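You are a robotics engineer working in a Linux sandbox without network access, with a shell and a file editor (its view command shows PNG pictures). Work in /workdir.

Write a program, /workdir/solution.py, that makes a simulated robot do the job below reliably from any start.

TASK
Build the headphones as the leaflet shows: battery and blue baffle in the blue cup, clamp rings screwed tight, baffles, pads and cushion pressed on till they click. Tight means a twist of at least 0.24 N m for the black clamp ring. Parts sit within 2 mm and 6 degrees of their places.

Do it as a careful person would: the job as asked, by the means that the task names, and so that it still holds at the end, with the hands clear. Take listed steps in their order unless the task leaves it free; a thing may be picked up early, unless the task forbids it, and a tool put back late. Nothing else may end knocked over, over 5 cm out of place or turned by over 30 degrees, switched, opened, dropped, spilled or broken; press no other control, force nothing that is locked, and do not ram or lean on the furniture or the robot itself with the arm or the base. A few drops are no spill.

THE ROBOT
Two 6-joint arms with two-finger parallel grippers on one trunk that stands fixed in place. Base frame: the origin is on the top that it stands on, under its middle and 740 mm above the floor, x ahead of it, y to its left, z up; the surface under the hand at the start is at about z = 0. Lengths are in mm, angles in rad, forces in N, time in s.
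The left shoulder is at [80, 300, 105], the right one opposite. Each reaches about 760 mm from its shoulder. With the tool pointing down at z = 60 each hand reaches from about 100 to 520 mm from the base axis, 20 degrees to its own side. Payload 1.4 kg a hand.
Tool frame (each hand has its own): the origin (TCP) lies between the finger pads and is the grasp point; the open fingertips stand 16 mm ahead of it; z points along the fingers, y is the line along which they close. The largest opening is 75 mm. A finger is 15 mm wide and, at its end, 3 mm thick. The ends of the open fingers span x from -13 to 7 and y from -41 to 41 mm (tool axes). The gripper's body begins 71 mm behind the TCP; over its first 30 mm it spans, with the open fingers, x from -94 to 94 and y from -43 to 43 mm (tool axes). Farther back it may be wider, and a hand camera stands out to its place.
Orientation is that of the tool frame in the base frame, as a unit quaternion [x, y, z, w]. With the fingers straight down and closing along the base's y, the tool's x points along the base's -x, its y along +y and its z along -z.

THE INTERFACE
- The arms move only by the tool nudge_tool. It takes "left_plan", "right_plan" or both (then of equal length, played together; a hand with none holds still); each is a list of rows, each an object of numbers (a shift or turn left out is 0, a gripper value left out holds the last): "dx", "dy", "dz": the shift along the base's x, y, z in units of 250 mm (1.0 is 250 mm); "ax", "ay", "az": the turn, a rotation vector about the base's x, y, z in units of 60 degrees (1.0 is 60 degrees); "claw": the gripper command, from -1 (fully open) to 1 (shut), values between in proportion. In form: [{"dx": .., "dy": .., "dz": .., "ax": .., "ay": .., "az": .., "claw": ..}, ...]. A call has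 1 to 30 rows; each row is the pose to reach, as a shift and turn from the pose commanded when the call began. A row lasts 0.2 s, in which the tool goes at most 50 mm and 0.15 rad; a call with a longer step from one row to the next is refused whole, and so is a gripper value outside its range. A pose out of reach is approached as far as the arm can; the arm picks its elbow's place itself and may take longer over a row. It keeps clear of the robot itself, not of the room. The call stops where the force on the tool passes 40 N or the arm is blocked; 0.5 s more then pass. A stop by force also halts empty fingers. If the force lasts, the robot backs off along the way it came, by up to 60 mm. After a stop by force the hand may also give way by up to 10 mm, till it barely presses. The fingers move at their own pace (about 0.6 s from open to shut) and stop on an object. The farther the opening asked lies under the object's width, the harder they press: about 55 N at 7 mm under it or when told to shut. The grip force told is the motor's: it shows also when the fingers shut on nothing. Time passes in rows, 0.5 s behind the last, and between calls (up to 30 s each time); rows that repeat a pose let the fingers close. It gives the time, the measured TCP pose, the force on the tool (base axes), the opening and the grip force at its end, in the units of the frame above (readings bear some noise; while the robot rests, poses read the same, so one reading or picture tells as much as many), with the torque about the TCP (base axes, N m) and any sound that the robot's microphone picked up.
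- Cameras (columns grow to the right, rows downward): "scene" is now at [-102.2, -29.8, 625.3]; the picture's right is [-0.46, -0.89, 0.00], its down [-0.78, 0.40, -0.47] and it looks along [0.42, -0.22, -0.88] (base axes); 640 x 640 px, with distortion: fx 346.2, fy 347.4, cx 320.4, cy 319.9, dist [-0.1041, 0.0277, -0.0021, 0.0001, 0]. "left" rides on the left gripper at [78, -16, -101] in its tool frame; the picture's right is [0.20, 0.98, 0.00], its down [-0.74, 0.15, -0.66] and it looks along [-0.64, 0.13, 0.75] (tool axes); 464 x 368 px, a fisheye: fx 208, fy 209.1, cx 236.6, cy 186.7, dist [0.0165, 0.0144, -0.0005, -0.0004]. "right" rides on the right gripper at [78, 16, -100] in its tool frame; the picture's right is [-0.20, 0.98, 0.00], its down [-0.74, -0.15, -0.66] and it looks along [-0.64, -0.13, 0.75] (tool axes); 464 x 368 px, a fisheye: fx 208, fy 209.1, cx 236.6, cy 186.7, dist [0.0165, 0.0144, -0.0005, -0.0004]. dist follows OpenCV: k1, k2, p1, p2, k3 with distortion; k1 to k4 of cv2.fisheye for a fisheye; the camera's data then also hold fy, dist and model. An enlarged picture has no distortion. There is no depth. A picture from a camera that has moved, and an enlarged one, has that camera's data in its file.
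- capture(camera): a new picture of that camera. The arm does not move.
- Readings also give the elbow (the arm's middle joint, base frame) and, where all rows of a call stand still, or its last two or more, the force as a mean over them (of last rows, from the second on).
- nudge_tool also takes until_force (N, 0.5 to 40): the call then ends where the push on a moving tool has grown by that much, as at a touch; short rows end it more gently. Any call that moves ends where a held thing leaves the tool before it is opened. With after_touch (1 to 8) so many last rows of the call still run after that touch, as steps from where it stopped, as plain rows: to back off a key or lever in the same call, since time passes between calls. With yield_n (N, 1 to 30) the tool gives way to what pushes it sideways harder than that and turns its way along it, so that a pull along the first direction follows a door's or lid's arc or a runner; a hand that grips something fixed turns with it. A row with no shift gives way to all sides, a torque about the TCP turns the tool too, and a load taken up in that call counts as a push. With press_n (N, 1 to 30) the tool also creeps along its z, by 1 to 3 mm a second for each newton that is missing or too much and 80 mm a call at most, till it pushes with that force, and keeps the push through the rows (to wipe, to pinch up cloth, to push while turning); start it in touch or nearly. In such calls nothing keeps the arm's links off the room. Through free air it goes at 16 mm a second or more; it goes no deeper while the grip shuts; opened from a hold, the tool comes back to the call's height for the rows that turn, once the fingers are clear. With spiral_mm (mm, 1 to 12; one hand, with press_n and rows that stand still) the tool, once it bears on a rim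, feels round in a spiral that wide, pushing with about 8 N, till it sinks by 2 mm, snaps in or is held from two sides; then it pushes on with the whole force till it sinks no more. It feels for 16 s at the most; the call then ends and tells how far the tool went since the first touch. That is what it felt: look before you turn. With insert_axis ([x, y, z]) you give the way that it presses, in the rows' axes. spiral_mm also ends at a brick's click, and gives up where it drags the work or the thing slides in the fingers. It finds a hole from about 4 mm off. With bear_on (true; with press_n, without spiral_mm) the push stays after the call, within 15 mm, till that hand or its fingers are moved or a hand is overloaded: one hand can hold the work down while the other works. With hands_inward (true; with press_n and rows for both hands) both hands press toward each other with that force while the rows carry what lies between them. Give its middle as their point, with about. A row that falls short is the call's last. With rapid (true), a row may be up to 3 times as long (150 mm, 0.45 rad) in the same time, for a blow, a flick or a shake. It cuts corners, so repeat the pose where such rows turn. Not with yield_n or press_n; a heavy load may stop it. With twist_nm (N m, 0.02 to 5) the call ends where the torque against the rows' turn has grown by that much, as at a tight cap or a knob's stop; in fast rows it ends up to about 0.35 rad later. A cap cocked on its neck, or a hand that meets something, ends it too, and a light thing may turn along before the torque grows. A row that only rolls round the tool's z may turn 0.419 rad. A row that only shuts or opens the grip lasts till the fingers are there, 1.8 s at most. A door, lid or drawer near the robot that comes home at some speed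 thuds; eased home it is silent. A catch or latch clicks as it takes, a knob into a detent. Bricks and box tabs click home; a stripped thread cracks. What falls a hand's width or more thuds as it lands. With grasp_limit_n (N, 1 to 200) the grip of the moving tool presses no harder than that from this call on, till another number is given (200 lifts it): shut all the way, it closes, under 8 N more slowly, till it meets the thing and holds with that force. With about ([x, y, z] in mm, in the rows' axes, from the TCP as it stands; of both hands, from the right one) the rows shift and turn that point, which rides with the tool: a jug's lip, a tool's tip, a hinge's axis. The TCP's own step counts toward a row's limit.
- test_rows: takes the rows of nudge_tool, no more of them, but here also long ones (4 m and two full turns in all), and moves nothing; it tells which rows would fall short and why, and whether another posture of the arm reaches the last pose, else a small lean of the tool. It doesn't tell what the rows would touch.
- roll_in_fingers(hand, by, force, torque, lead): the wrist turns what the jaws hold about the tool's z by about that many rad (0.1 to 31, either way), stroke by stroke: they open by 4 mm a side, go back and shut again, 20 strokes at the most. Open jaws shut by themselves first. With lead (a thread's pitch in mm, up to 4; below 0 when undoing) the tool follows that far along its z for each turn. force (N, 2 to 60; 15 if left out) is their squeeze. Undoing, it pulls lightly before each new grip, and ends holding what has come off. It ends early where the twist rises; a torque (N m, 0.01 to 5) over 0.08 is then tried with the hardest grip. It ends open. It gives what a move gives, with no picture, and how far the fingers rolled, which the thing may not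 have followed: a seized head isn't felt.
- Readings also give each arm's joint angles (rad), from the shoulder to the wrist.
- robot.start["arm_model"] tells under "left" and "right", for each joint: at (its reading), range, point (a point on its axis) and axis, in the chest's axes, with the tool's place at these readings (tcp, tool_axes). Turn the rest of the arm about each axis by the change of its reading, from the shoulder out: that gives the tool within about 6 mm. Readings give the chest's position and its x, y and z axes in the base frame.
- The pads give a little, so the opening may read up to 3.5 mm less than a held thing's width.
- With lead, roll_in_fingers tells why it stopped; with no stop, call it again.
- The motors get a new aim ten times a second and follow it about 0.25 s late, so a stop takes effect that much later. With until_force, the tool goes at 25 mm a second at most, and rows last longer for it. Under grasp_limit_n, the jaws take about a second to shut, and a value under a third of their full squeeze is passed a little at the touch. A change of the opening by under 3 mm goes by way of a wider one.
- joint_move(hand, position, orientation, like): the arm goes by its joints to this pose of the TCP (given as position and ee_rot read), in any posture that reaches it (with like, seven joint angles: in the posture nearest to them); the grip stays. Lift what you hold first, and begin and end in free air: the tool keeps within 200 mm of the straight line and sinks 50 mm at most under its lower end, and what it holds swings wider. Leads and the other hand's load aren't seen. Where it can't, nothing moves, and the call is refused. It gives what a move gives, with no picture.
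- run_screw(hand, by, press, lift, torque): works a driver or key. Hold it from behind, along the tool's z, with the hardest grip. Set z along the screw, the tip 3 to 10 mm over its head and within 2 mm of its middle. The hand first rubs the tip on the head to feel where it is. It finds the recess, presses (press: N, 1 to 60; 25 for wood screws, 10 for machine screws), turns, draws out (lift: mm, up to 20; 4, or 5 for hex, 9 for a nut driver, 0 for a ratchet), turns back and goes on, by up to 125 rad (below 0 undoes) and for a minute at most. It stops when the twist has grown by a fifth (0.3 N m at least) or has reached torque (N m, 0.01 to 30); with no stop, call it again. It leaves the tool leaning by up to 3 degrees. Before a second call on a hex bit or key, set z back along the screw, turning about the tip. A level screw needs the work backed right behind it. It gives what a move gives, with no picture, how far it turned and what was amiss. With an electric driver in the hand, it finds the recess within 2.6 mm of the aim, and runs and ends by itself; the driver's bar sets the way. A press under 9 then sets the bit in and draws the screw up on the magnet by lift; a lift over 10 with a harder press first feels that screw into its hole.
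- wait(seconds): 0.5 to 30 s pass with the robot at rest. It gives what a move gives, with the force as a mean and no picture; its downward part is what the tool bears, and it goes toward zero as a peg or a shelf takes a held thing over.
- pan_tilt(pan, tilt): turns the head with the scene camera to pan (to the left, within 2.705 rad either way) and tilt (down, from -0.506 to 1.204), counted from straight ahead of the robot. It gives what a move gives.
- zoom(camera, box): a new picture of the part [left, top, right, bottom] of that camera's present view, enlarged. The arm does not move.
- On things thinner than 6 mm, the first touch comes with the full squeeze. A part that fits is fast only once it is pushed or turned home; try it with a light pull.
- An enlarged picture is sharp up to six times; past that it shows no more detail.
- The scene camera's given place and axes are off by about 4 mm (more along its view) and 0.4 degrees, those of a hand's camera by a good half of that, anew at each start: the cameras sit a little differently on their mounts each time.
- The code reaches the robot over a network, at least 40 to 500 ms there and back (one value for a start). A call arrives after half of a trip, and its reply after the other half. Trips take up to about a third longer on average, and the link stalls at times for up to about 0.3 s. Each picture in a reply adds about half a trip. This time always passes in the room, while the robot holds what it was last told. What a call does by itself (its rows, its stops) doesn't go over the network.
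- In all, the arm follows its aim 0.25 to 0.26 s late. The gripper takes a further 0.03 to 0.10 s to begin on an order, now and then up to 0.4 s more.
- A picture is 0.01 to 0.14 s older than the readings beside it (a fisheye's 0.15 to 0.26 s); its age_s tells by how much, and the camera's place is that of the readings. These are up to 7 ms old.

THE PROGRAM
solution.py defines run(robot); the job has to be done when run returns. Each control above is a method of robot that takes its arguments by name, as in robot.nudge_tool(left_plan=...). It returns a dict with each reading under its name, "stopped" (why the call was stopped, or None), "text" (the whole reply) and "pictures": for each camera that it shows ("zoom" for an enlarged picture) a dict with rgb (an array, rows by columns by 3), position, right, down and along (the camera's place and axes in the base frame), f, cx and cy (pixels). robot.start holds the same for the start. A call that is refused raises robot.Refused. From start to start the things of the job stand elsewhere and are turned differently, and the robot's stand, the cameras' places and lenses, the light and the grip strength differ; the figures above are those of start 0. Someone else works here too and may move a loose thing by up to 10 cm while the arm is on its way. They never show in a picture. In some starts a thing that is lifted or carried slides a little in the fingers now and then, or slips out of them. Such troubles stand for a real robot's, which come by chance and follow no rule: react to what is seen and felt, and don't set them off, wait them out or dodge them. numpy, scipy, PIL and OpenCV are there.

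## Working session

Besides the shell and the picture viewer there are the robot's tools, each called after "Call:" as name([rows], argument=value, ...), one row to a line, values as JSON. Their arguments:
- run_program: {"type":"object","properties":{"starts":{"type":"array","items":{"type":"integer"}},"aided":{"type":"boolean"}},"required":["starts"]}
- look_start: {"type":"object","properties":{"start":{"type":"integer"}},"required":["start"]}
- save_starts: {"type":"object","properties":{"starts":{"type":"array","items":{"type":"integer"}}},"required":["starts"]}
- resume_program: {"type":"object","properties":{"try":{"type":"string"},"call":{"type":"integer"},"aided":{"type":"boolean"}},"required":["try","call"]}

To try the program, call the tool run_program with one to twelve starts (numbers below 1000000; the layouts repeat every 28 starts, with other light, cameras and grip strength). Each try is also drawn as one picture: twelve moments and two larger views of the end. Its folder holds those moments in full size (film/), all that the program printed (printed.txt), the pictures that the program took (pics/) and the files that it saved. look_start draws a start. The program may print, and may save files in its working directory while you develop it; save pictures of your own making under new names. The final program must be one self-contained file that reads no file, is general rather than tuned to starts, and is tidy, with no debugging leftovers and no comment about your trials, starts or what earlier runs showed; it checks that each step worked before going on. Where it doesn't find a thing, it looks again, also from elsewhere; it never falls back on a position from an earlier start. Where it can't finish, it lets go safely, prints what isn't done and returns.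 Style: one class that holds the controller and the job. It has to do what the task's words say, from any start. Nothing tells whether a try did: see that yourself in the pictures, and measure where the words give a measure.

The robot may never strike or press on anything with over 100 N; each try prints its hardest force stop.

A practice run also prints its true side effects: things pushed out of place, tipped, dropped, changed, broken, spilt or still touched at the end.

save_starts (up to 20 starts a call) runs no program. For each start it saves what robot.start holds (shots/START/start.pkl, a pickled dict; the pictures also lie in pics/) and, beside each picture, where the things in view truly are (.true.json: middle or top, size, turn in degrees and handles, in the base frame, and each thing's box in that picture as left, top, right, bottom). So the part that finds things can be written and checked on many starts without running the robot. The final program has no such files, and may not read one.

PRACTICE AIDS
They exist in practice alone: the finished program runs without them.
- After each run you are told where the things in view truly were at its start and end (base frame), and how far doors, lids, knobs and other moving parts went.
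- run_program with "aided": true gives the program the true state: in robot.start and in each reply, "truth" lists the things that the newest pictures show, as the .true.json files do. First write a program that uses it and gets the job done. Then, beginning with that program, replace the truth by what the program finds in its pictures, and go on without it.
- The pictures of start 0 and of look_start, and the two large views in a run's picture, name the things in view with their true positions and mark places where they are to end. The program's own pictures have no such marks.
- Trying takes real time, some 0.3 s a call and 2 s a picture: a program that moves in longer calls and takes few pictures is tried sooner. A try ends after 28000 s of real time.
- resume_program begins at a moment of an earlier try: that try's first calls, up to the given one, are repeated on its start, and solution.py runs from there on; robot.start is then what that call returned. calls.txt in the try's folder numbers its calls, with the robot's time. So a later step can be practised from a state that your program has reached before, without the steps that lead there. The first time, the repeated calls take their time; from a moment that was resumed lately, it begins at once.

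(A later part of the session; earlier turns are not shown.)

```bash
cd /workdir; cat src/30_vision.py src/40_kin.py src/50_arm.py
```

```text
# ---------------------------------------------------------------- vision

RAY = np.array([.4, .8, 1.3, 2, 3, 4.5, 6.5, 9, 12, 15, 18, 21, 25, 29, 34, 40, 48, 58, 70])
RAY = np.r_[-RAY[::-1], 0, RAY]
FIRM = 6                                                    # the colour step, per pixel, of an edge that counts in full


def camera_pose(lens):
    return axes_pose(lens['position'], [lens[axis] for axis in ('right', 'down', 'along')])


def project(view, points):
    """Pixels of world points in a view."""
    x, y, z = np.moveaxis(carry(inv(view.pose), points), -1, 0)
    lens = view.lens
    if lens.get('model') == 'fisheye':
        r = np.hypot(x, y) + 1e-9
        angle = np.arctan2(r, z)
        gain = angle * np.polyval([*lens['dist'][::-1], 1], angle ** 2) / r
        x, y = x * gain, y * gain
    else:
        x, y = x / np.maximum(z, 1), y / np.maximum(z, 1)
    if lens.get('model') == 'radial':
        k1, k2, p1, p2, k3 = lens['dist']
        r2 = np.minimum(x * x + y * y, 2.5)
        gain = np.polyval([k3, k2, k1, 1], r2)
        x, y = x * gain + 2 * p1 * x * y + p2 * (r2 + 2 * x * x), y * gain + p1 * (r2 + 2 * y * y) + 2 * p2 * x * y
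    return np.stack([lens['f'] * x + lens['cx'], lens.get('fy', lens['f']) * y + lens['cy']], -1)


def sample(image, pixels):
    flat = pixels.astype(np.float32).reshape(-1, pixels.shape[-2], 2)
    values = cv2.remap(image, flat[..., 0], flat[..., 1], cv2.INTER_LINEAR, borderMode=cv2.BORDER_REPLICATE)
    return values.reshape(pixels.shape[:-1] + image.shape[2:])


def in_frame(view, pixels, margin=3):
    return ((pixels > margin) & (pixels < np.array(view.rgb.shape[1::-1]) - 1 - margin)).all(-1)


def blocker(model, T):
    return lambda points: distances(model, carry(inv(T), points)).min(0) - .5


def unblocked(view, points):
    """Which world points none of the view's blockers (signed distance functions) hides."""
    toward = unit(view.pose[:3, 3] - points)
    rays = points[:, None] + toward[:, None] * np.r_[1.5:60:2.5, 60:120:5, 120:250:8][:, None]
    free = np.ones(len(points), bool)
    for gaps in view.blockers:
        free &= gaps(rays).min(1) > .4
    return free


def outline(view, model, T, most=400):
    """The edges of a shape at pose T that show: rows of (point, tangent, colour step across the edge)."""
    edges = model.edges[in_frame(view, project(view, carry(T, model.edges[:, :3])), -50)]
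    edges = edges[np.linspace(0, len(edges) - 1, min(len(edges), 2 * most)).astype(int)]
    core, tangent, face1, face2, rho = np.split(edges, [3, 6, 9, 12], axis=1)
    sight = unit(core - carry(inv(T), view.pose[:3, 3]))
    side = unit(np.cross(tangent, sight))
    flip = np.where(dot(side, face1 + face2) < 0, -1, 1)[:, None]
    side, tangent = side * flip, tangent * flip
    keep = (rho[:, 0] == 0) | (np.minimum(dot(side, face1), dot(side, face2)) > -.02)
    point, tangent, side, sight = (core + rho * side)[keep], tangent[keep], side[keep], sight[keep]
    rays = (point[:, None] + side[:, None] * np.array([[-.5], [.06], [.5]]))[:, :, None]
    gaps = distances(model, rays + sight[:, None, None] * RAY[:, None])
    inside = gaps.min(0) < 0
    first, hit = inside.argmax(-1), inside.any(-1)
    tint = model.tints[np.take_along_axis(gaps.argmin(0), first[..., None], -1)[..., 0]] * hit[..., None]
    rows = np.c_[point, tangent, unit(tint[:, 0] - tint[:, 2])][~hit[:, 1] | (RAY[first[:, 1]] > -.7)]
    world = carry(T, rows[:, :3])
    return rows[in_frame(view, project(view, world)) & unblocked(view, world)]


def edge_pixels(view, rows, T):
    """Pixels of outline rows, and the unit normals there that point away from the solid."""
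    pixels = project(view, carry(T, rows[:, :3]))
    along = unit(project(view, carry(T, rows[:, :3] + .1 * rows[:, 3:6])) - pixels)
    return pixels, np.c_[along[:, 1], -along[:, 0]]


def contrast(step, expected):
    """How strongly a colour step agrees with the expected one (any step counts where none is expected)."""
    return np.where(expected.any(-1), dot(step, expected), norm(step, axis=-1) * .58)


def find_edges(view, rows, T, reach):
    """The best edge within reach pixels of each outline point: its pixel, its normal and its strength."""
    pixels, normal = edge_pixels(view, rows, T)
    offsets = np.arange(-reach - 1.5, reach + 1.51, .5)
    colours = sample(view.rgb, pixels[:, None] + offsets[:, None] * normal[:, None])
    strength = contrast(colours[:, :-2] - colours[:, 2:], rows[:, None, 6:9])
    before, here, after = strength[:, :-2], strength[:, 1:-1], strength[:, 2:]
    offsets = offsets[2:-2]
    peaks = np.maximum(here, 0) * ((here >= before) & (here >= after))
    best = np.arange(len(rows)), (np.sqrt(peaks) * np.exp(-(offsets / reach) ** 2 / 2)).argmax(1)
    bend = np.minimum(before[best] - 2 * here[best] + after[best], -1e-6)
    offset = offsets[best[1]] + .5 * np.clip(.5 * (before[best] - after[best]) / bend, -1, 1)
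    return pixels + offset[:, None] * normal, normal, peaks[best]


def fit(view, model, start, prior, reaches=(8, 5, 3, 2, 1.5), mean=None, most=400):
    """Refines the pose of a shape (or an outline) on a view.  prior is the covariance of its twist about mean."""
    mean = start if mean is None else mean
    x, weight = twist(inv(mean) @ start), inv(prior)
    nudges = np.diag([.01] * 3 + [1e-4] * 3)
    for turn, reach in enumerate(reaches):
        T = mean @ pose(x[:3], x[3:])
        if turn % 2 == 0:
            rows = outline(view, model, T, most) if isinstance(model, Record) else model
        if len(rows) < 12:
            return Record(pose=start, score=0., count=0, info=np.zeros((6, 6)))
        found, normal, strength = find_edges(view, rows, T, reach)
        ok = strength > 1.5
        trials = np.array([carry(mean @ pose(y[:3], y[3:]), rows[ok, :3]) for y in [x, *(x + nudges)]])
        misses = dot(project(view, trials) - found[ok], normal[ok])
        miss, slope = misses[0], (misses[1:] - misses[0]).T / np.diag(nudges)
        for width in reach, reach / 2, reach / 4, reach / 4:
            trust = 1 / (1 + (miss / max(width, .4)) ** 2) / max(width, 1) ** 2
            info = slope.T @ (slope * trust[:, None])
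            step = -np.linalg.solve(info + weight, slope.T @ (trust * miss) + weight @ x)
            x, miss = x + step, miss + slope @ step
    count = np.minimum(strength[ok] / FIRM, 1) @ (abs(miss) < .8)
    return Record(pose=mean @ pose(x[:3], x[3:]), score=count / len(rows), count=count, info=info)


def slide(view, model, T, reach):
    """The pose, shifted across the line of sight by up to reach mm, at which the outline meets most edges, and how
    well it does there."""
    rows = outline(view, model, T, 110) if isinstance(model, Record) else model
    if len(rows) < 12:
        return T, 0.
    middle = carry(T, rows[:, :3].mean(0))
    sight = unit(middle - view.pose[:3, 3])
    across = view.pose[:3, :2].T - np.outer(view.pose[:3, :2].T @ sight, sight)
    slope = (project(view, middle + across) - project(view, middle)).T
    reach = reach * norm(slope, axis=0).mean()
    stride = max(1, round(reach / 20))
    if stride not in view.softened:
        view.softened[stride] = cv2.GaussianBlur(view.rgb, (0, 0), stride)
    pixels, normal = edge_pixels(view, rows, T)
    steps = np.arange(-reach, reach + .1, stride)
    shifts = np.stack(np.meshgrid(steps, steps), -1).reshape(-1, 1, 2)
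    inner, outer = (sample(view.softened[stride], pixels + shifts + side * normal) for side in (-stride, stride))
    merit = np.clip(contrast(inner - outer, rows[:, 6:9]) / 8, -1, 1).mean(1)
    return pose(np.linalg.solve(slope, shifts[merit.argmax(), 0]) @ across) @ T, merit.max()


def locate(view, kind, guesses, reach, sigmas):
    """Fits a part to a view, from the likeliest of some guesses at its pose, each good to reach mm and to sigmas."""
    prior = spread(*sigmas[:5], sigmas[5] if kind.symmetry < ROUND else 1e-4)
    guesses = [T for T in guesses if kind.symmetry < ROUND or unit(view.pose[:3, 3] - T[:3, 3]) @ T[:3, 2] > .3] or guesses
    starts = sorted((slide(view, kind.model, T, reach) for T in guesses), key=lambda start: -start[1])
    fits = [(fit(view, kind.model, T, prior, reaches, most=150), T)
            for T, _ in starts[:4 + len(starts) // 15] for reaches in ((10, 7, 5, 3, 2, 1.5), (4, 3, 2, 1.5))]
    best, T = max(fits, key=lambda entry: entry[0].score)
    return fit(view, kind.model, best.pose, prior, (3, 2, 1.5), mean=T)


def favour(view, kind, found, T, sigmas):
    """The fit of a part that keeps within sigmas of a pose to be expected, unless the fit found is clearly better."""
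    bound = fit(view, kind.model, T, spread(*sigmas), (6, 4, 3, 2, 1.5))
    return bound if bound.score > found.score - .1 else found


def levelled(kind, T):
    """The pose of a part turned about its middle till it lies flat."""
    return pose(carry(T, kind.middle)) @ yaw(np.arctan2(T[1, 0] - T[0, 1], T[0, 0] + T[1, 1])) @ pose(-kind.middle)


def on_board(board, points):
    return (abs(carry(inv(board), points)[..., :2] - GROUND.solids[0].box[:2].mean(1))
            < np.diff(GROUND.solids[0].box[:2])[:, 0] / 2).all(-1)


def likely_spots(view, kind, points, board=None):
    """Points, the best first, whose colour against that round them is a part's; with how much it is, up to 1."""
    angles = np.arange(12) * pi / 6
    inner, outer = (points[:, None] + radius * np.c_[np.cos(angles), np.sin(angles), 0 * angles]
                    for radius in (kind.girth, kind.radius * 1.1 + 6))
    expected = kind.colour if board is None else kind.colour - TABLE * ~on_board(board, outer)[..., None]
    step = np.log(sample(view.rgb, project(view, inner)) + 12) - np.log(sample(view.rgb, project(view, outer)) + 12)
    miss, whole = (norm(v - .8 * v.mean(-1, keepdims=True), axis=-1) for v in (step - expected, expected))
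    likeness = np.sort(1 - miss / (whole + .03), axis=1)[:, 3:].mean(1)
    while len(points) and likeness.max() > .45:
        near = norm(points - points[likeness.argmax()], axis=1) < kind.radius * 1.5
        yield points[near & (likeness > .8 * likeness.max())].mean(0), likeness.max()
        likeness[near] = 0


# ---------------------------------------------------------------- kinematics

JOINTS = [0, 1, 3, 4, 5, 6]                                 # the real ones among the seven angles read
SLACK = np.array([5, 12, 12, 6, 6, 6]) * 1e-3               # how far friction keeps each joint behind its command
STIFFNESS = np.array([90, 90, 90, 10, 10, 10]) * 1e3        # of the joints, in N mm a rad
LEVER = np.array([1, 1, 1, 150, 150, 150])                  # weighs turns against shifts


def make_chain(model, chest):
    points, axes = np.array(model['point'])[JOINTS] + chest, unit(np.array(model['axis'], float)[JOINTS])
    screws = np.zeros((6, 4, 4))
    screws[:, :3, :3] = np.cross(np.eye(3), axes[:, None])
    screws[:, :3, 3] = np.cross(points, axes)
    return Record(points=points, axes=axes, screws=screws, at=np.array(model['at'])[JOINTS], base=points[0, :2],
                  limits=np.array(model['range'])[JOINTS], tool=axes_pose(model['tcp'] + chest, model['tool_axes']))


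def link_poses(chain, q):
    angles = (np.asarray(q) - chain.at)[..., None, None]
    links = np.eye(4) + np.sin(angles) * chain.screws + (1 - np.cos(angles)) * (chain.screws @ chain.screws)
    for joint in range(1, 6):
        links[..., joint, :, :] = links[..., joint - 1, :, :] @ links[..., joint, :, :]
    return links, dot(links[..., :3, :3], chain.points[:, None]) + links[..., :3, 3]


def forward(chain, q, jacobian=False):
    """Tool poses at joint angles (one set or many)."""
    links, points = link_poses(chain, q)
    T = links[..., 5, :, :] @ chain.tool
    if not jacobian:
        return T
    axes = dot(links[..., :3, :3], chain.axes[:, None])
    return T, np.swapaxes(np.concatenate([np.cross(axes, T[..., None, :3, 3] - points), axes], -1), -1, -2)


def skeleton(chain, q):
    """Points along the middle of an arm's links."""
    points = link_poses(chain, q)[1]
    return np.concatenate([points[..., :-1, :] + share * np.diff(points, axis=-2) for share in np.arange(1, 7) / 6], -2)


def inverse(chain, T, q=None):
    """Joint angles for tool poses, and how far they stay inside their limits (below 0: out of reach)."""
    rounds = 14 if q is None else 7
    if q is None:
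        x, y = np.moveaxis(T[..., :2, 3] - 130 * T[..., :2, 2] - chain.base, -1, 0)
        q = np.zeros(x.shape + (6,)) + [0, .6, 1.2, 1, pi / 2, 0]
        q[..., 0] = np.arctan2(y, x) * np.sign(chain.axes[0, 2])
    for _ in range(rounds):
        here, slope = forward(chain, q, True)
        miss, slope = change(here, T) * LEVER, slope * LEVER[:, None]
        back = np.swapaxes(slope, -1, -2)
        step = np.linalg.solve(back @ slope + 10 * np.eye(6), back @ miss[..., None])[..., 0]
        q = q + step / np.maximum(1, abs(step).max(-1, keepdims=True) / .6)
    room = np.minimum(q - chain.limits[:, 0], chain.limits[:, 1] - q).min(-1)
    return q, np.where(norm(miss, axis=-1) < .5, room, -1)


# ---------------------------------------------------------------- the controller and the job

Setback = RuntimeError                                      # a step didn't work; it is tried anew from a fresh look

# An arm's error is: joint offsets (6), a shift of its base (3), and a local rest at the tool (6).
ARM_SIGMAS = [.015] * 3 + [.05] * 3 + [5, 5, 3] + [.7] * 3 + [.003] * 3


class HeadphoneBuilder:
    def __init__(self, robot):
        self.robot = robot
        self.readings = robot.start
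        self.error = np.zeros(33)           # of both arms, then the frame's shift and turn between its blocks
        self.doubt = np.zeros((33, 33))     # the covariance of these
        self.arms = [self.make_arm('left', 1, slice(0, 15)), self.make_arm('right', -1, slice(15, 30))]
        self.read(robot.start)
        self.board = None                   # where the frame's middle was first seen
        self.loose = []                     # the parts found that aren't built in yet
        self.models = dict(BARE)            # the shape of each place with what it holds
        self.steps = list(STEPS)            # what is left to do
        self.clicked = True                 # False while a click is waited for
        self.shunned = []                   # (arm, tool pose) that didn't work in this step

    def make_arm(self, name, side, span):
        start = self.robot.start
        chain = make_chain(start['arm_model'][name], np.array(start['chest position']))
        lens = start['pictures'][name]
        tie = np.eye(15)                    # the base shift makes up for most of what the offsets do to the tool
        tie[6:9, :6] = -forward(chain, chain.at, True)[1][:3]
        self.doubt[span, span] = tie @ spread(*ARM_SIGMAS) @ tie.T
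        return Record(name=name, side=side, span=span, chain=chain, lens=lens, aim=None, adrift=True, q=None,
                      mount=inv(self.read_pose(name)) @ camera_pose(lens), lead=np.zeros(6), opening=75.,
                      part=None, held=None, width=None, calibrated=False)

    # ------------------------------------------------------------ readings

    def read_pose(self, name):
        turn = Rotation.from_quat(self.readings[name + '_ee_rot']).as_rotvec()
        return pose(self.readings[name + '_position'], turn)

    def read(self, reply):
        """Takes in a reply.  The tool's position is told more finely than the joints, so it refines them."""
        self.readings = reply
        for arm in self.arms:
            q = np.array(reply[arm.name + '_joint angles'])[JOINTS]
            here, slope = forward(arm.chain, q, True)
            arm.q = q + np.linalg.pinv(slope[:3]) @ (reply[arm.name + '_position'] - here[:3, 3])
            arm.opening = reply[arm.name + '_grip_width']

    def call(self, control, **arguments):
        try:
            reply = getattr(self.robot, control)(**arguments)
        except self.robot.Refused as refusal:
            raise Setback(f'{control} was refused: {refusal}')
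        if 'left_position' in reply:
            self.read(reply)
        heard = str(reply.get('heard'))
        if 'snap' in heard or 'pop' in heard:
            self.clicked = heard.rfind('snap') > heard.rfind('pop')
        return reply

    def tool(self, arm, q=None, error=None):
        """True pose of the tool at joint readings."""
        q, error = arm.q if q is None else q, (self.error if error is None else error)[arm.span]
        return pose(error[6:9]) @ forward(arm.chain, q + error[:6]) @ pose(error[9:12], error[12:])

    def joints(self, arm, T, near=None):
        """Joint readings at which the tool truly has the poses T, and the room left to the joints' limits."""
        error = self.error[arm.span]
        T = pose(-error[6:9]) @ T @ inv(pose(error[9:12], error[12:]))
        q, room = inverse(arm.chain, T, None if near is None else near + error[:6])
        q = q - error[:6]
        return q, np.minimum(room, np.minimum(q - arm.chain.limits[:, 0], arm.chain.limits[:, 1] - q).min(-1))

    def frame_pose(self, error=None):
        x, y, angle = (self.error if error is None else error)[30:]
        return self.board @ pose((x, y, 0), (0, 0, angle))

    def place_pose(self, place):
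        return self.frame_pose() @ PLACES[place]

    # ------------------------------------------------------------ motion

    def rows(self, arm, poses):
        steps = change(arm.aim, poses)
        for last, turn in zip(steps[:-1, 3:], steps[1:, 3:]):
            if norm(turn - last) > pi:      # past half a turn, keep going the same way round
                turn -= 2 * pi * unit(turn)
        steps /= [250] * 3 + [pi / 3] * 3
        return [dict(zip(('dx', 'dy', 'dz', 'ax', 'ay', 'az'), step.tolist())) for step in steps]

    def anchor(self, arm):
        """Makes the commanded pose known again, where the arm is; only in free air."""
        T = forward(arm.chain, arm.q)
        self.call('joint_move', hand=arm.name, position=T[:3, 3].tolist(),
                  orientation=Rotation.from_matrix(T[:3, :3]).as_quat().tolist())
        arm.aim, arm.adrift = T, False

    def command(self, arm, commands, opening=None, **options):
        """Plays joint commands, one to a row.  Tells whether a twist ended them; any other stop is a setback."""
        poses = []
        for T in forward(arm.chain, np.clip(commands, *(arm.chain.limits + [.004, -.004]).T)):
            last = poses[-1] if poses else arm.aim
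            step = change(last, T)
            count = int(max(norm(step[:3]) / 48, norm(step[3:]) / .145)) + 1
            poses += [moved(last, step * (k + 1) / count) for k in range(count)]
        while poses:
            turned = norm(change(arm.aim, np.array(poses[:30]))[:, 3:], axis=1)
            count = int(np.cumprod(turned < 2.9).sum())
            rows = self.rows(arm, np.array(poses[:count]))
            if opening is not None:
                rows[0]['claw'] = claw(opening)
            reply = self.call('nudge_tool', **{arm.name + '_plan': rows}, **options)
            arm.aim, poses = poses[count - 1], poses[count:]
            if reply['stopped'] or any('out of reach' in key for key in reply):
                arm.aim = forward(arm.chain, arm.q)
                if 'torque grew' in str(reply['stopped']):
                    return True
                arm.adrift = True
                raise Setback(f'the {arm.name} arm stopped short: {reply["stopped"] or "out of reach"}')
        return False

    def follow(self, arm, path, opening=None, push=0., **options):
        """Takes the joints along a path, each led by as much as friction holds it back and as much as it yields
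        while the tool presses down with push N."""
        commands, last = [], arm.q
        for q, yielding in zip(path, forward(arm.chain, path, True)[1][:, 2] / STIFFNESS):
            arm.lead = np.clip(arm.lead + (q - last) / .0008, -1, 1)
            commands.append(q + arm.lead * SLACK * .7 - push * yielding)
            last = q
        return self.command(arm, np.array(commands), opening, **options)

    def trace(self, arm, poses):
        """Joint path from here through tool poses."""
        path = [arm.q]
        for T in poses:
            path.append(self.joints(arm, T, path[-1])[0])
        return np.array(path[1:])

    def glide(self, arm, T, speed, opening=None):
        """Moves straight, at speed mm a row and slower at the end."""
        start = self.tool(arm)
        step = change(start, T)
        count = int(norm(step * LEVER) / speed * 1.5) + 1
        shares = np.sin(np.arange(1, count + 1) / count * pi / 2)
        self.follow(arm, self.trace(arm, [moved(start, step * share) for share in shares]), opening)

    def settle(self, arm, T, tolerance=1.):
        """Creeps on to a tool pose if the fingertips aren't within tolerance of their place."""
        for _ in range(2):
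            if norm((carry(self.tool(arm), TIP) - carry(T, TIP)) * [1, 1, .6]) > tolerance:
                self.follow(arm, self.trace(arm, [T, T]))

    def relax(self, arm):
        """Stops pressing."""
        arm.lead = np.zeros(6)
        self.command(arm, np.array([arm.q] * 2))

    def wiggle(self, arm, T, top, bottom):
        """Sinks slowly from top to bottom mm over a tool pose while the soft wrist circles, less so at the end.
        That shakes off much of the joints' friction, and lets a part find its way past a rim."""
        heights = np.arange(top, bottom, -.3)
        angles, radii = np.arange(len(heights)) * 2 * pi / 5, np.interp(heights - bottom, (3.5, 5), (1, 2.2))
        path = self.trace(arm, [pose((0, 0, z)) @ T for z in heights])
        levers = norm(forward(arm.chain, path[0], True)[1][:2, 3:5], axis=0)
        arm.lead = np.clip((path[-1] - path[0]) / .002, -1, 1) * [1, 1, 1, 0, 0, 1]
        path[:, 3:5] += np.c_[np.cos(angles), np.sin(angles)] * radii[:, None] / levers
        self.command(arm, path + arm.lead * SLACK * .4)

    def jaws(self, arm, opening, force=200):
        """Moves the fingers alone."""
        self.call('nudge_tool', **{arm.name + '_plan': [{'claw': claw(opening)}]}, grasp_limit_n=force)
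```

```bash
cd /workdir; cat src/60_plan.py src/70_look.py
```

```text
    # ------------------------------------------------------------ planning

    def obstacles(self, but=None):
        """Shapes and poses of everything that stands on the board or the table."""
        things = [(FIXTURES, self.board)] + [(self.models[place], self.place_pose(place)) for place in PLACES]
        things += [(POCKET, self.place_pose(place)) for place in TINT]
        return things + [(part.kind.model, part.pose) for part in self.loose if part is not but]

    def clearance(self, points, but=None):
        """Least distances of sets of points from the table and the board, and from the things on them."""
        ground = np.minimum(points[..., 2], distances(GROUND, carry(inv(self.board), points))[0]).min(-1)
        gaps = np.full(points.shape[:-1], 20.)
        low = points[..., 2] < 100
        for model, T in self.obstacles(but):
            local = carry(inv(T), points[low])
            near = norm(local[:, :2], axis=1) < model.reach + 20
            gap = np.full(len(local), 20.)
            gap[near] = distances(model, local[near]).min(0)
            gaps[low] = np.minimum(gaps[low], gap)
        return ground, gaps.min(-1)

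    def lack(self, points, but=None, margin=12):
        """How much higher points would have to be to pass over everything."""
        posts = [np.c_[carry(T, model.cylinders[:, [0, 1, 3]]), model.cylinders[:, 2]]
                 + [0, 0, model.reach * np.sin(tilt(T)), 0] for model, T in self.obstacles(but)]
        posts, points = np.vstack(posts), points[points[..., 2] < 110]
        over = norm(points[:, None, :2] - posts[:, :2], axis=-1) < posts[:, 3] + margin
        return np.max(np.maximum((over * posts[:, 2]).max(1), BOARD_TOP + 4) + margin - points[:, 2], initial=-99)

    def leeway(self, arm, q):
        """Least distance of an arm at joint angles from the leaflet and the sides of the room."""
        hand, links = carry(self.tool(arm, q), hand_points(75)), skeleton(arm.chain, q)
        return np.min([distances(model, carry(inv(T), points)).min(0).min(-1) - girth
                       for model, T in ((ROOM, self.board), (LEAFLET, self.board @ LEAFLET_AT))
                       for points, girth in ((hand, 0), (links, 45))], 0)

    def strain(self, arm, poses, rise, opening, but=None, snug=0):
        """How awkward tool poses are to take, coming from rise mm higher.  From HOPELESS on, they won't do.
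        snug is by how much the hand may come nearer to things than usual."""
        q, room = self.joints(arm, poses)
        room = np.minimum(room, self.joints(arm, pose((0, 0, rise)) @ poses, q)[1])
        cost = np.full(len(poses), np.inf)
        ok = room > .04
        if ok.any():
            poses, q, room = poses[ok], q[ok], room[ok]
            points = carry(poses, hand_points(opening))
            ground, gap = self.clearance(points, but)
            near = norm(points[..., :2] - arm.chain.base, axis=-1).min(-1)
            out = norm(poses[:, :2, 3] - arm.chain.base, axis=-1)
            hits = np.max([.5 - ground, 1.2 - snug - gap, 45 - near, 12 - self.leeway(arm, q)], 0)
            terms = [(6 - gap) / (4 if snug else 2), (130 - near) / 30, (.25 - room) / .15, (out - 380) / 80,
                     tilt(poses @ pose(turn=(pi, 0, 0))) / .4, abs(q[:, 5]) / 2.5, (.2 - gap) * 3]
            terms += [3 - norm(change(T, poses) * LEVER, axis=1) / 25 for other, T in self.shunned if other is arm]
            cost[ok] = np.square(np.maximum(terms, 0)).sum(0) + (hits > 0) * (HOPELESS + 10 * hits)
        return cost

    def options(self, kind, start, goal, but):
        """Ways to pick a part up at start and set it down at goal, best first."""
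        turns, found = symmetries(kind), []
        for arm in self.arms:
            for grip, width in kind.grips:
                if max(tilt(start @ grip), tilt(goal @ grip)) > 1.1:
                    continue
                holds = np.array([turn @ grip_pose(grip, pitch) for pitch in PITCHES for turn in turns])
                picks = self.strain(arm, start @ holds, 35, width + 10, but).reshape(len(PITCHES), -1)
                if picks.min() < HOPELESS:
                    places = self.strain(arm, goal @ holds, kind.entry + 20, width + 3, but, 1)
                    costs = (picks + places.reshape(len(PITCHES), -1).min(1, keepdims=True)).ravel()
                    found += [Record(arm=arm, hold=hold, width=width, pick=pick, cost=cost, pose=start @ hold, rise=40)
                              for hold, pick, cost in zip(holds, picks.ravel(), costs) if cost < HOPELESS]
        return sorted(found, key=lambda option: option.cost)

    def rest(self, kind, T):
        """A pose raised or lowered until the part lies on the board or the table."""
        points = carry(T, kind.skin)
        over = distances(GROUND, carry(inv(self.board), points) * [1, 1, 0] - [0, 0, 6]) < 0
        ground = (over * (BOARD_TOP + GROUND.cylinders[:, 3:])).max(0)
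        return pose((0, 0, (ground - points[:, 2]).max())) @ T

    def free_spots(self, part):
        """Points of the board with room for a part and the fingers round it, the nearest to the part first."""
        spots = carry(self.board, np.array([(x, y, 0) for x in range(-120, 120, 20) for y in range(-340, 341, 20)]))
        room = np.min([(norm(spots[:, None, :2] - carry(T, model.cylinders[:, [0, 1, 3]])[:, :2], axis=-1)
                        - model.cylinders[:, 2]).min(1) for model, T in self.obstacles(part)], 0)
        spots = spots[room > min(part.kind.radius + 22, np.sort(room)[-12])]
        return spots[norm(spots - part.pose[:3, 3], axis=1).argsort()]

    def stopover(self, part, goal):
        """A pose on the board to which one grip can bring a part and from which another can take it to its goal.
        A part on its side is first brought to its next lean."""
        kind, found = part.kind, []
        lean = kind.leans[int(tilt(part.pose) > 1.15 and len(kind.leans) > 1)]
        spots = self.free_spots(part)
        spots = spots[np.linspace(0, len(spots) - 1, 14).astype(int)]
        for spot in spots:
            for angle in np.arange(8) * pi / 4 if kind.symmetry < ROUND else [0]:
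                T = self.rest(kind, pose(spot) @ yaw(angle) @ pose(turn=(0, lean, 0)) @ pose(-kind.middle))
                first = self.options(kind, part.pose, pose((0, 0, 1.5)) @ T, part)
                second = first and self.options(kind, T, goal, part)
                if second:
                    found.append((first[0].cost + second[0].cost + norm(spot - part.pose[:3, 3]) / 300, T))
        if not found:
            raise Setback(f'no way to bring the {part.name} to its place')
        return min(found, key=lambda entry: entry[0])[1]

    def route(self, arm, goal, pull):
        """Joint path up, across over everything and down to the joint angles goal.  Its middle is drawn toward the
        arm's base by pull mm."""
        ends = np.array([arm.q, goal])
        body = hand_points(max(arm.opening, 40))
        if arm.part:
            body = np.vstack([body, carry(arm.held, arm.part.kind.skin[::len(arm.part.kind.skin) // 80 + 1])])
        tips = self.tool(arm, ends)
        tops, raised_tips = ends, tips.copy()
        for _ in range(2):
            between = self.tool(arm, np.linspace(*tops, 20))
            length = norm(change(between[:-1], between[1:]) * LEVER * [1, 1, 1, 2, 2, 2], axis=1).sum()
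            shares = np.linspace(0, 1, int((length + abs(pull)) / 28) + 2)
            shares = (shares + (1 - np.cos(shares * pi)) / 2)[:, None] / 2
            across = tops[0] + shares * (tops[1] - tops[0])
            level = self.tool(arm, across)
            level[:, :2, 3] -= pull * np.sin(shares * pi) * unit(level[:, :2, 3] - arm.chain.base)
            level[:, 2, 3] = tips[:, 2, 3].min()
            height = level[0, 2, 3] + self.lack(carry(level, body), arm.part)
            raised_tips[:, 2, 3] = np.maximum(tips[:, 2, 3], height)
            level[:, 2, 3] = raised_tips[0, 2, 3] + shares[:, 0] * np.diff(raised_tips[:, 2, 3])
            across = np.clip(self.joints(arm, level, across)[0], *(arm.chain.limits + [.02, -.02]).T)
            tops = across[[0, -1]]
        up, down = (np.linspace(a, b, 2 + int(rise / 20))[1:] for a, b, rise in
                    zip((arm.q, tops[1]), (tops[0], goal), (raised_tips - tips)[:, 2, 3]))
        return np.vstack([up, across[1:], down])

    def plan(self, arm, T, then=None):
        """A joint path to a tool pose (from which the pose then is in reach), or None if there is no clear one."""
        goal, room = self.joints(arm, T)
        last = [goal] if then is None else [goal, self.joints(arm, then, goal)[0]]
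        for pull in (0, 80, -80, 160) if room > 0 else ():
            path = self.route(arm, goal, pull)
            leeway = self.leeway(arm, path)
            if leeway.min() < min(25, leeway[0] - 3, leeway[-1] - 3):
                continue
            probes = np.vstack([path[:-1:len(path) // 12 + 1], last])
            text = self.call('test_rows', **{arm.name + '_plan': self.rows(arm, forward(arm.chain, probes))})['text']
            if 'fall short' not in text:
                return path
            if 'no clear posture' in text:
                break
        self.shunned.append((arm, T if then is None else then))
        return None

    def travel(self, choices, opening=None):
        """Goes over the first of some choices (of an arm and a pose for it) to which there is a way, as far above it
        as that choice's rise, and returns it."""
        failed = []
        for choice in choices:
            arm = choice.arm
            if any(arm is other.arm and norm(change(other.pose, choice.pose) * LEVER) < 48 for other in failed):
                continue
            self.make_way(arm)
            path = self.plan(arm, backed_off(choice.pose, choice.rise), choice.pose)
            if path is not None:
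                self.follow(arm, path, opening)
                return choice
            failed.append(choice)
            if len(failed) > 20:
                break
        raise Setback('no way for the arm to get there')

    def ranked(self, arm, poses, costs, rise=0):
        return [Record(arm=arm, pose=poses[k], cost=costs[k], rise=rise) for k in costs.argsort() if costs[k] < HOPELESS]

    def park(self, arm):
        """Draws an arm back to its side, as far as the room allows."""
        out = np.clip(arm.side * self.board[1, 3] + 170, 0, 230)
        at = arm.chain.base + [np.sqrt(230 ** 2 - out ** 2), arm.side * out]
        T = pose((*at, 110), (0, 0, arm.side * np.arcsin(out / 230))) @ grip_pose(np.eye(4), 0)
        if norm(change(self.tool(arm), T)[:3]) > 30:
            path = self.plan(arm, T)
            if path is None:
                raise Setback(f'no way back for the {arm.name} arm')
            self.follow(arm, path, None if arm.part else 75)

    def make_way(self, arm):
        for other in self.arms:
            if other is not arm:
                self.park(other)

    def hover(self, arms, point, distances=(65,), roll=0.):
        """Brings one of some arms to where its camera sees a point well, its wrist rolled by about roll."""
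        poses = np.array([pose(point) @ yaw(k * pi / 8) @ grip_pose(np.eye(4), pitch) @ pose((0, 0, -distance))
                          for distance in distances for pitch in np.arange(-3, 4) / 4 for k in range(16)])
        choices = []
        for arm in arms:
            costs = self.strain(arm, pose((0, 0, -20)) @ poses, 20, 75) + norm(poses[:, :3, 3] - point, axis=1) / 40
            costs += np.square((self.joints(arm, poses)[0][:, 5] - roll) / (.4 if roll else 2))
            choices += self.ranked(arm, poses, costs)
        return self.travel(sorted(choices, key=lambda choice: choice.cost), 75).arm


    # ------------------------------------------------------------ looking

    def picture(self, camera, view, point=None, radius=None):
        """A new picture from the camera of a view: all of it, or enlarged on a ball round a point."""
        if point is None:
            lens = self.call('capture', camera=camera)['pictures'][camera]
        else:
            size = np.array(view.lens['rgb'].shape[1::-1])
            half = min(radius * view.lens['f'] / norm(point - view.pose[:3, 3]), size.min() / 2)
            middle = np.clip(project(view, point), half, size - half)
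            box = np.r_[middle - half, middle + half].round().astype(int).tolist()
            lens = self.call('zoom', camera=camera, box=box)['pictures']['zoom']
        return Record(lens=lens, pose=camera_pose(lens) if camera == 'scene' else view.pose, blockers=[],
                      softened={}, rgb=cv2.GaussianBlur(lens['rgb'].astype(np.float32), (0, 0), .7))

    def look(self, arm, point=None, radius=None):
        """A picture from a hand."""
        view = self.picture(arm.name, Record(lens=arm.lens, pose=self.tool(arm) @ arm.mount), point, radius)
        view.blockers = [lambda points: hand_distance(carry(arm.mount @ inv(view.pose), points), arm.opening) - .6]
        return view

    def face(self, point):
        """Turns the head toward a point and takes a picture."""
        x, y, z = point - self.robot.start['pictures']['scene']['position'] * [1, 0, 1]
        self.call('pan_tilt', pan=float(np.arctan2(y, x + 60)), tilt=float(min(np.arctan2(-z, np.hypot(x, y)), 1.2)))
        return self.picture('scene', None)

    def find_fingers(self, arm):
        """Corrects the camera's place on the hand by where it sees the open fingertips."""
        T, rows = self.tool(arm), tip_outline(75)
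        view = self.look(arm, carry(T, TIP / 2), 52)
        start = slide(view, rows, T, 8)[0]
        found = fit(view, rows, start, spread(3, 3, 3, .003, .003, .003), (5, 3, 2, 1.5), mean=T)
        if found.score > .6:
            arm.mount = inv(found.pose) @ view.pose
        return found.score > .6

    def forget(self, arm, share):
        """The local rest of an arm's error changes as the arm moves: lets go of a share of it."""
        local, keep = slice(arm.span.stop - 6, arm.span.stop), np.ones(33)
        keep[local] = 1 - share
        self.error, self.doubt = self.error * keep, self.doubt * np.outer(keep, keep)
        self.doubt[local, local] += spread(*ARM_SIGMAS[9:]) * (1 - (1 - share) ** 2)

    def fix(self, arm, view):
        """Corrects the errors of an arm and of the frame by where the arm's view shows the frame."""
        T, model, tool = self.frame_pose(), frame_shape(self.models), self.tool(arm)
        slope = np.array([twist(inv(T) @ tool @ inv(self.tool(arm, error=error)) @ self.frame_pose(error))
                          for error in self.error + 1e-4 * np.eye(33)]).T / 1e-4
        prior, rows = slope @ self.doubt @ slope.T, outline(view, model, T)
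        reach = 5 + 2 * np.sqrt(np.diag(prior) @ [1, 1, 0, 0, 0, 100 ** 2])
        depths = np.outer((-8, 0, 8) if reach > 15 else [0], view.pose[:3, 2])
        starts = [T] + [slide(view, rows, pose(depth) @ T, reach)[0] for depth in depths]
        found = max((fit(view, rows, start, prior * 4, reaches, mean=T) for start in starts
                     for reaches in ((8, 5, 3, 2, 1.5), (3, 2, 1.5))), key=lambda found: found.score)
        found = fit(view, model, found.pose, prior, (2, 1.5), mean=T)
        if found.score < .45 or found.count < 25:
            return False
        gain = self.doubt @ slope.T @ inv(prior)
        self.error = self.error + gain @ twist(inv(T) @ found.pose)
        self.doubt = self.doubt - gain @ (prior - inv(inv(prior) + found.info)) @ gain.T
        view.pose = self.tool(arm) @ arm.mount
        return True

    def watch(self, arm, place, share, part=None):
        """Fixes the frame by a close view of a place, after a wide one if the arm has moved much or the place is
        the band, which looks the same all along.  Returns the close view, and whether the frame was made out."""
        fixed = False
        for close in (False, True) if share == 1 or place == 'band' else (True,):
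            self.forget(arm, .3 if fixed else share)
            point = carry(self.place_pose(place), OVER) if close else None
            view = self.look(arm, point, 90 if place == 'band' else 60)
            if part:
                view.blockers.append(blocker(part.kind.model, self.tool(arm) @ arm.held if arm.part else part.pose))
            fixed |= self.fix(arm, view)
        del view.blockers[1:]
        if not fixed:
            self.doubt[30:, 30:] += spread(2, 2, .02)
        return view, fixed

    def calibrate(self, arm):
        """Learns how an arm and its camera truly stand, from views of the cups in several postures."""
        near, far = sorted(TINT, key=lambda place: norm(self.place_pose(place)[:2, 3] - arm.chain.base))
        fingers, fixes = False, 0
        for place, roll in (near, .01), (far, .8), (near, -.9), (far, -.5), (near, .6):
            point = carry(self.place_pose(place), OVER)
            try:
                self.hover([arm], point, (65, 110, 170), roll)
            except Setback:
                self.recover()
                continue
            fingers = fingers or self.find_fingers(arm)
            self.forget(arm, 1)
            if fingers and self.fix(arm, self.look(arm, point, 60 if fixes else 85)):
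                fixes += 1
                self.fix(arm, self.look(arm))
            if fixes == 3:
                arm.calibrated = True
                return
        raise Setback(f'the {arm.name} hand does not make out the cups')

    def surroundings(self, part):
        """What may hide a part."""
        return [blocker(model, T) for model, T in self.obstacles(part)[1:] if norm(T[:3, 3] - middle(part)) < 110]

    def see(self, arm, part):
        """Finds a loose part from close by.  Returns its pose as the arm sees it."""
        kind = part.kind
        view = self.look(arm, middle(part), kind.radius + 22)
        view.blockers += self.surroundings(part)
        guesses = [part.pose] + ([] if part.sure else self.guesses(kind, middle(part)))
        found = locate(view, kind, guesses, 14, (5, 5, 4, .06, .06, .15))
        if found.score < .45:
            self.drop(part)
            self.search(self.look(arm), self.table_points(middle(part) - 130, middle(part) + 130))
            raise Setback(f'the {part.name} is not where it was')
        if tilt(found.pose) < .1:
            found = favour(view, kind, found, levelled(kind, found.pose), (5, 5, 5, .003, .003, .05))
        seen = aligned(kind, found.pose, part.pose)
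        lying = self.rest(kind, seen)
        propped = (seen - lying)[2, 3] > 10 or any(self.lies_at(part, place) for place in PLACES)
        part.pose, part.sure, part.merit = seen if propped else lying, True, 2
        return seen

    def lies_at(self, part, place):
        return norm((middle(part) - self.place_pose(place)[:3, 3])[:2]) < 35

    def feel(self, arm):
        if abs(arm.opening + 1 - arm.width) > 5:
            raise Setback(f'the {arm.part.name} is not in the fingers')

    def check_hold(self, arm, view):
        """Notices if the part in a hand has slid or swung between the fingers."""
        self.feel(arm)
        part, tool = arm.part, self.tool(arm)
        part.pose = tool @ arm.held
        view.blockers += self.surroundings(part)
        found = locate(view, part.kind, [part.pose], 6, (1.5, 1.5, 1.5, .05, .05, .05))
        if found.score < .4:
            swung = [tool @ pose(TIP, (0, angle, 0)) @ pose(-TIP) @ arm.held for angle in np.arange(-6, 7) / 4]
            found = locate(view, part.kind, swung, 12, (3, 3, 3, .1, .1, .1))
        if found.score > .4 and favour(view, part.kind, found, part.pose, (.1, .1, .1, .002, .002, .002)) is found:
            slid = norm(change(aligned(part.kind, part.pose, found.pose), found.pose) * LEVER)
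            part.pose, arm.held = found.pose, inv(tool) @ found.pose
            if slid > 35:
                raise Setback(f'the {part.name} has slid in the fingers')

    def sight(self, arm, place, share):
        """Looks at a place and at the part held over it.  Returns the tool's pose at which that part is seated."""
        kind = arm.part.kind
        view, fixed = self.watch(arm, place, share, arm.part)
        self.check_hold(arm, view)
        if not fixed and share == 1:
            raise Setback(f'the place of the {arm.part.name} is not to be made out')
        return aligned(kind, self.place_pose(place) @ kind.seat, self.tool(arm) @ arm.held) @ inv(arm.held)

    def examine(self, arm, part, place, share):
        """Finds how a part lies at its place.  Tells whether it is seated there."""
        kind = part.kind
        view = self.watch(arm, place, share, part)[0]
        view.blockers += self.surroundings(part)
        seat = aligned(kind, self.place_pose(place) @ kind.seat @ pose((0, 0, kind.proud)), part.pose)
        found = locate(view, kind, [part.pose, seat, pose((0, 0, kind.entry)) @ seat], 6, (2, 2, 2, .05, .05, .05))
        found = favour(view, kind, found, seat, (1, 1, .05, .002, .002, .02))
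        part.pose, part.sure = found.pose, found.score > .4
        off = change(aligned(kind, seat, found.pose), found.pose)
        return self.clicked and part.sure and max(norm(off[:2]) / kind.play, off[2] / 1.2, norm(off[3:]) / .06) < 1
```

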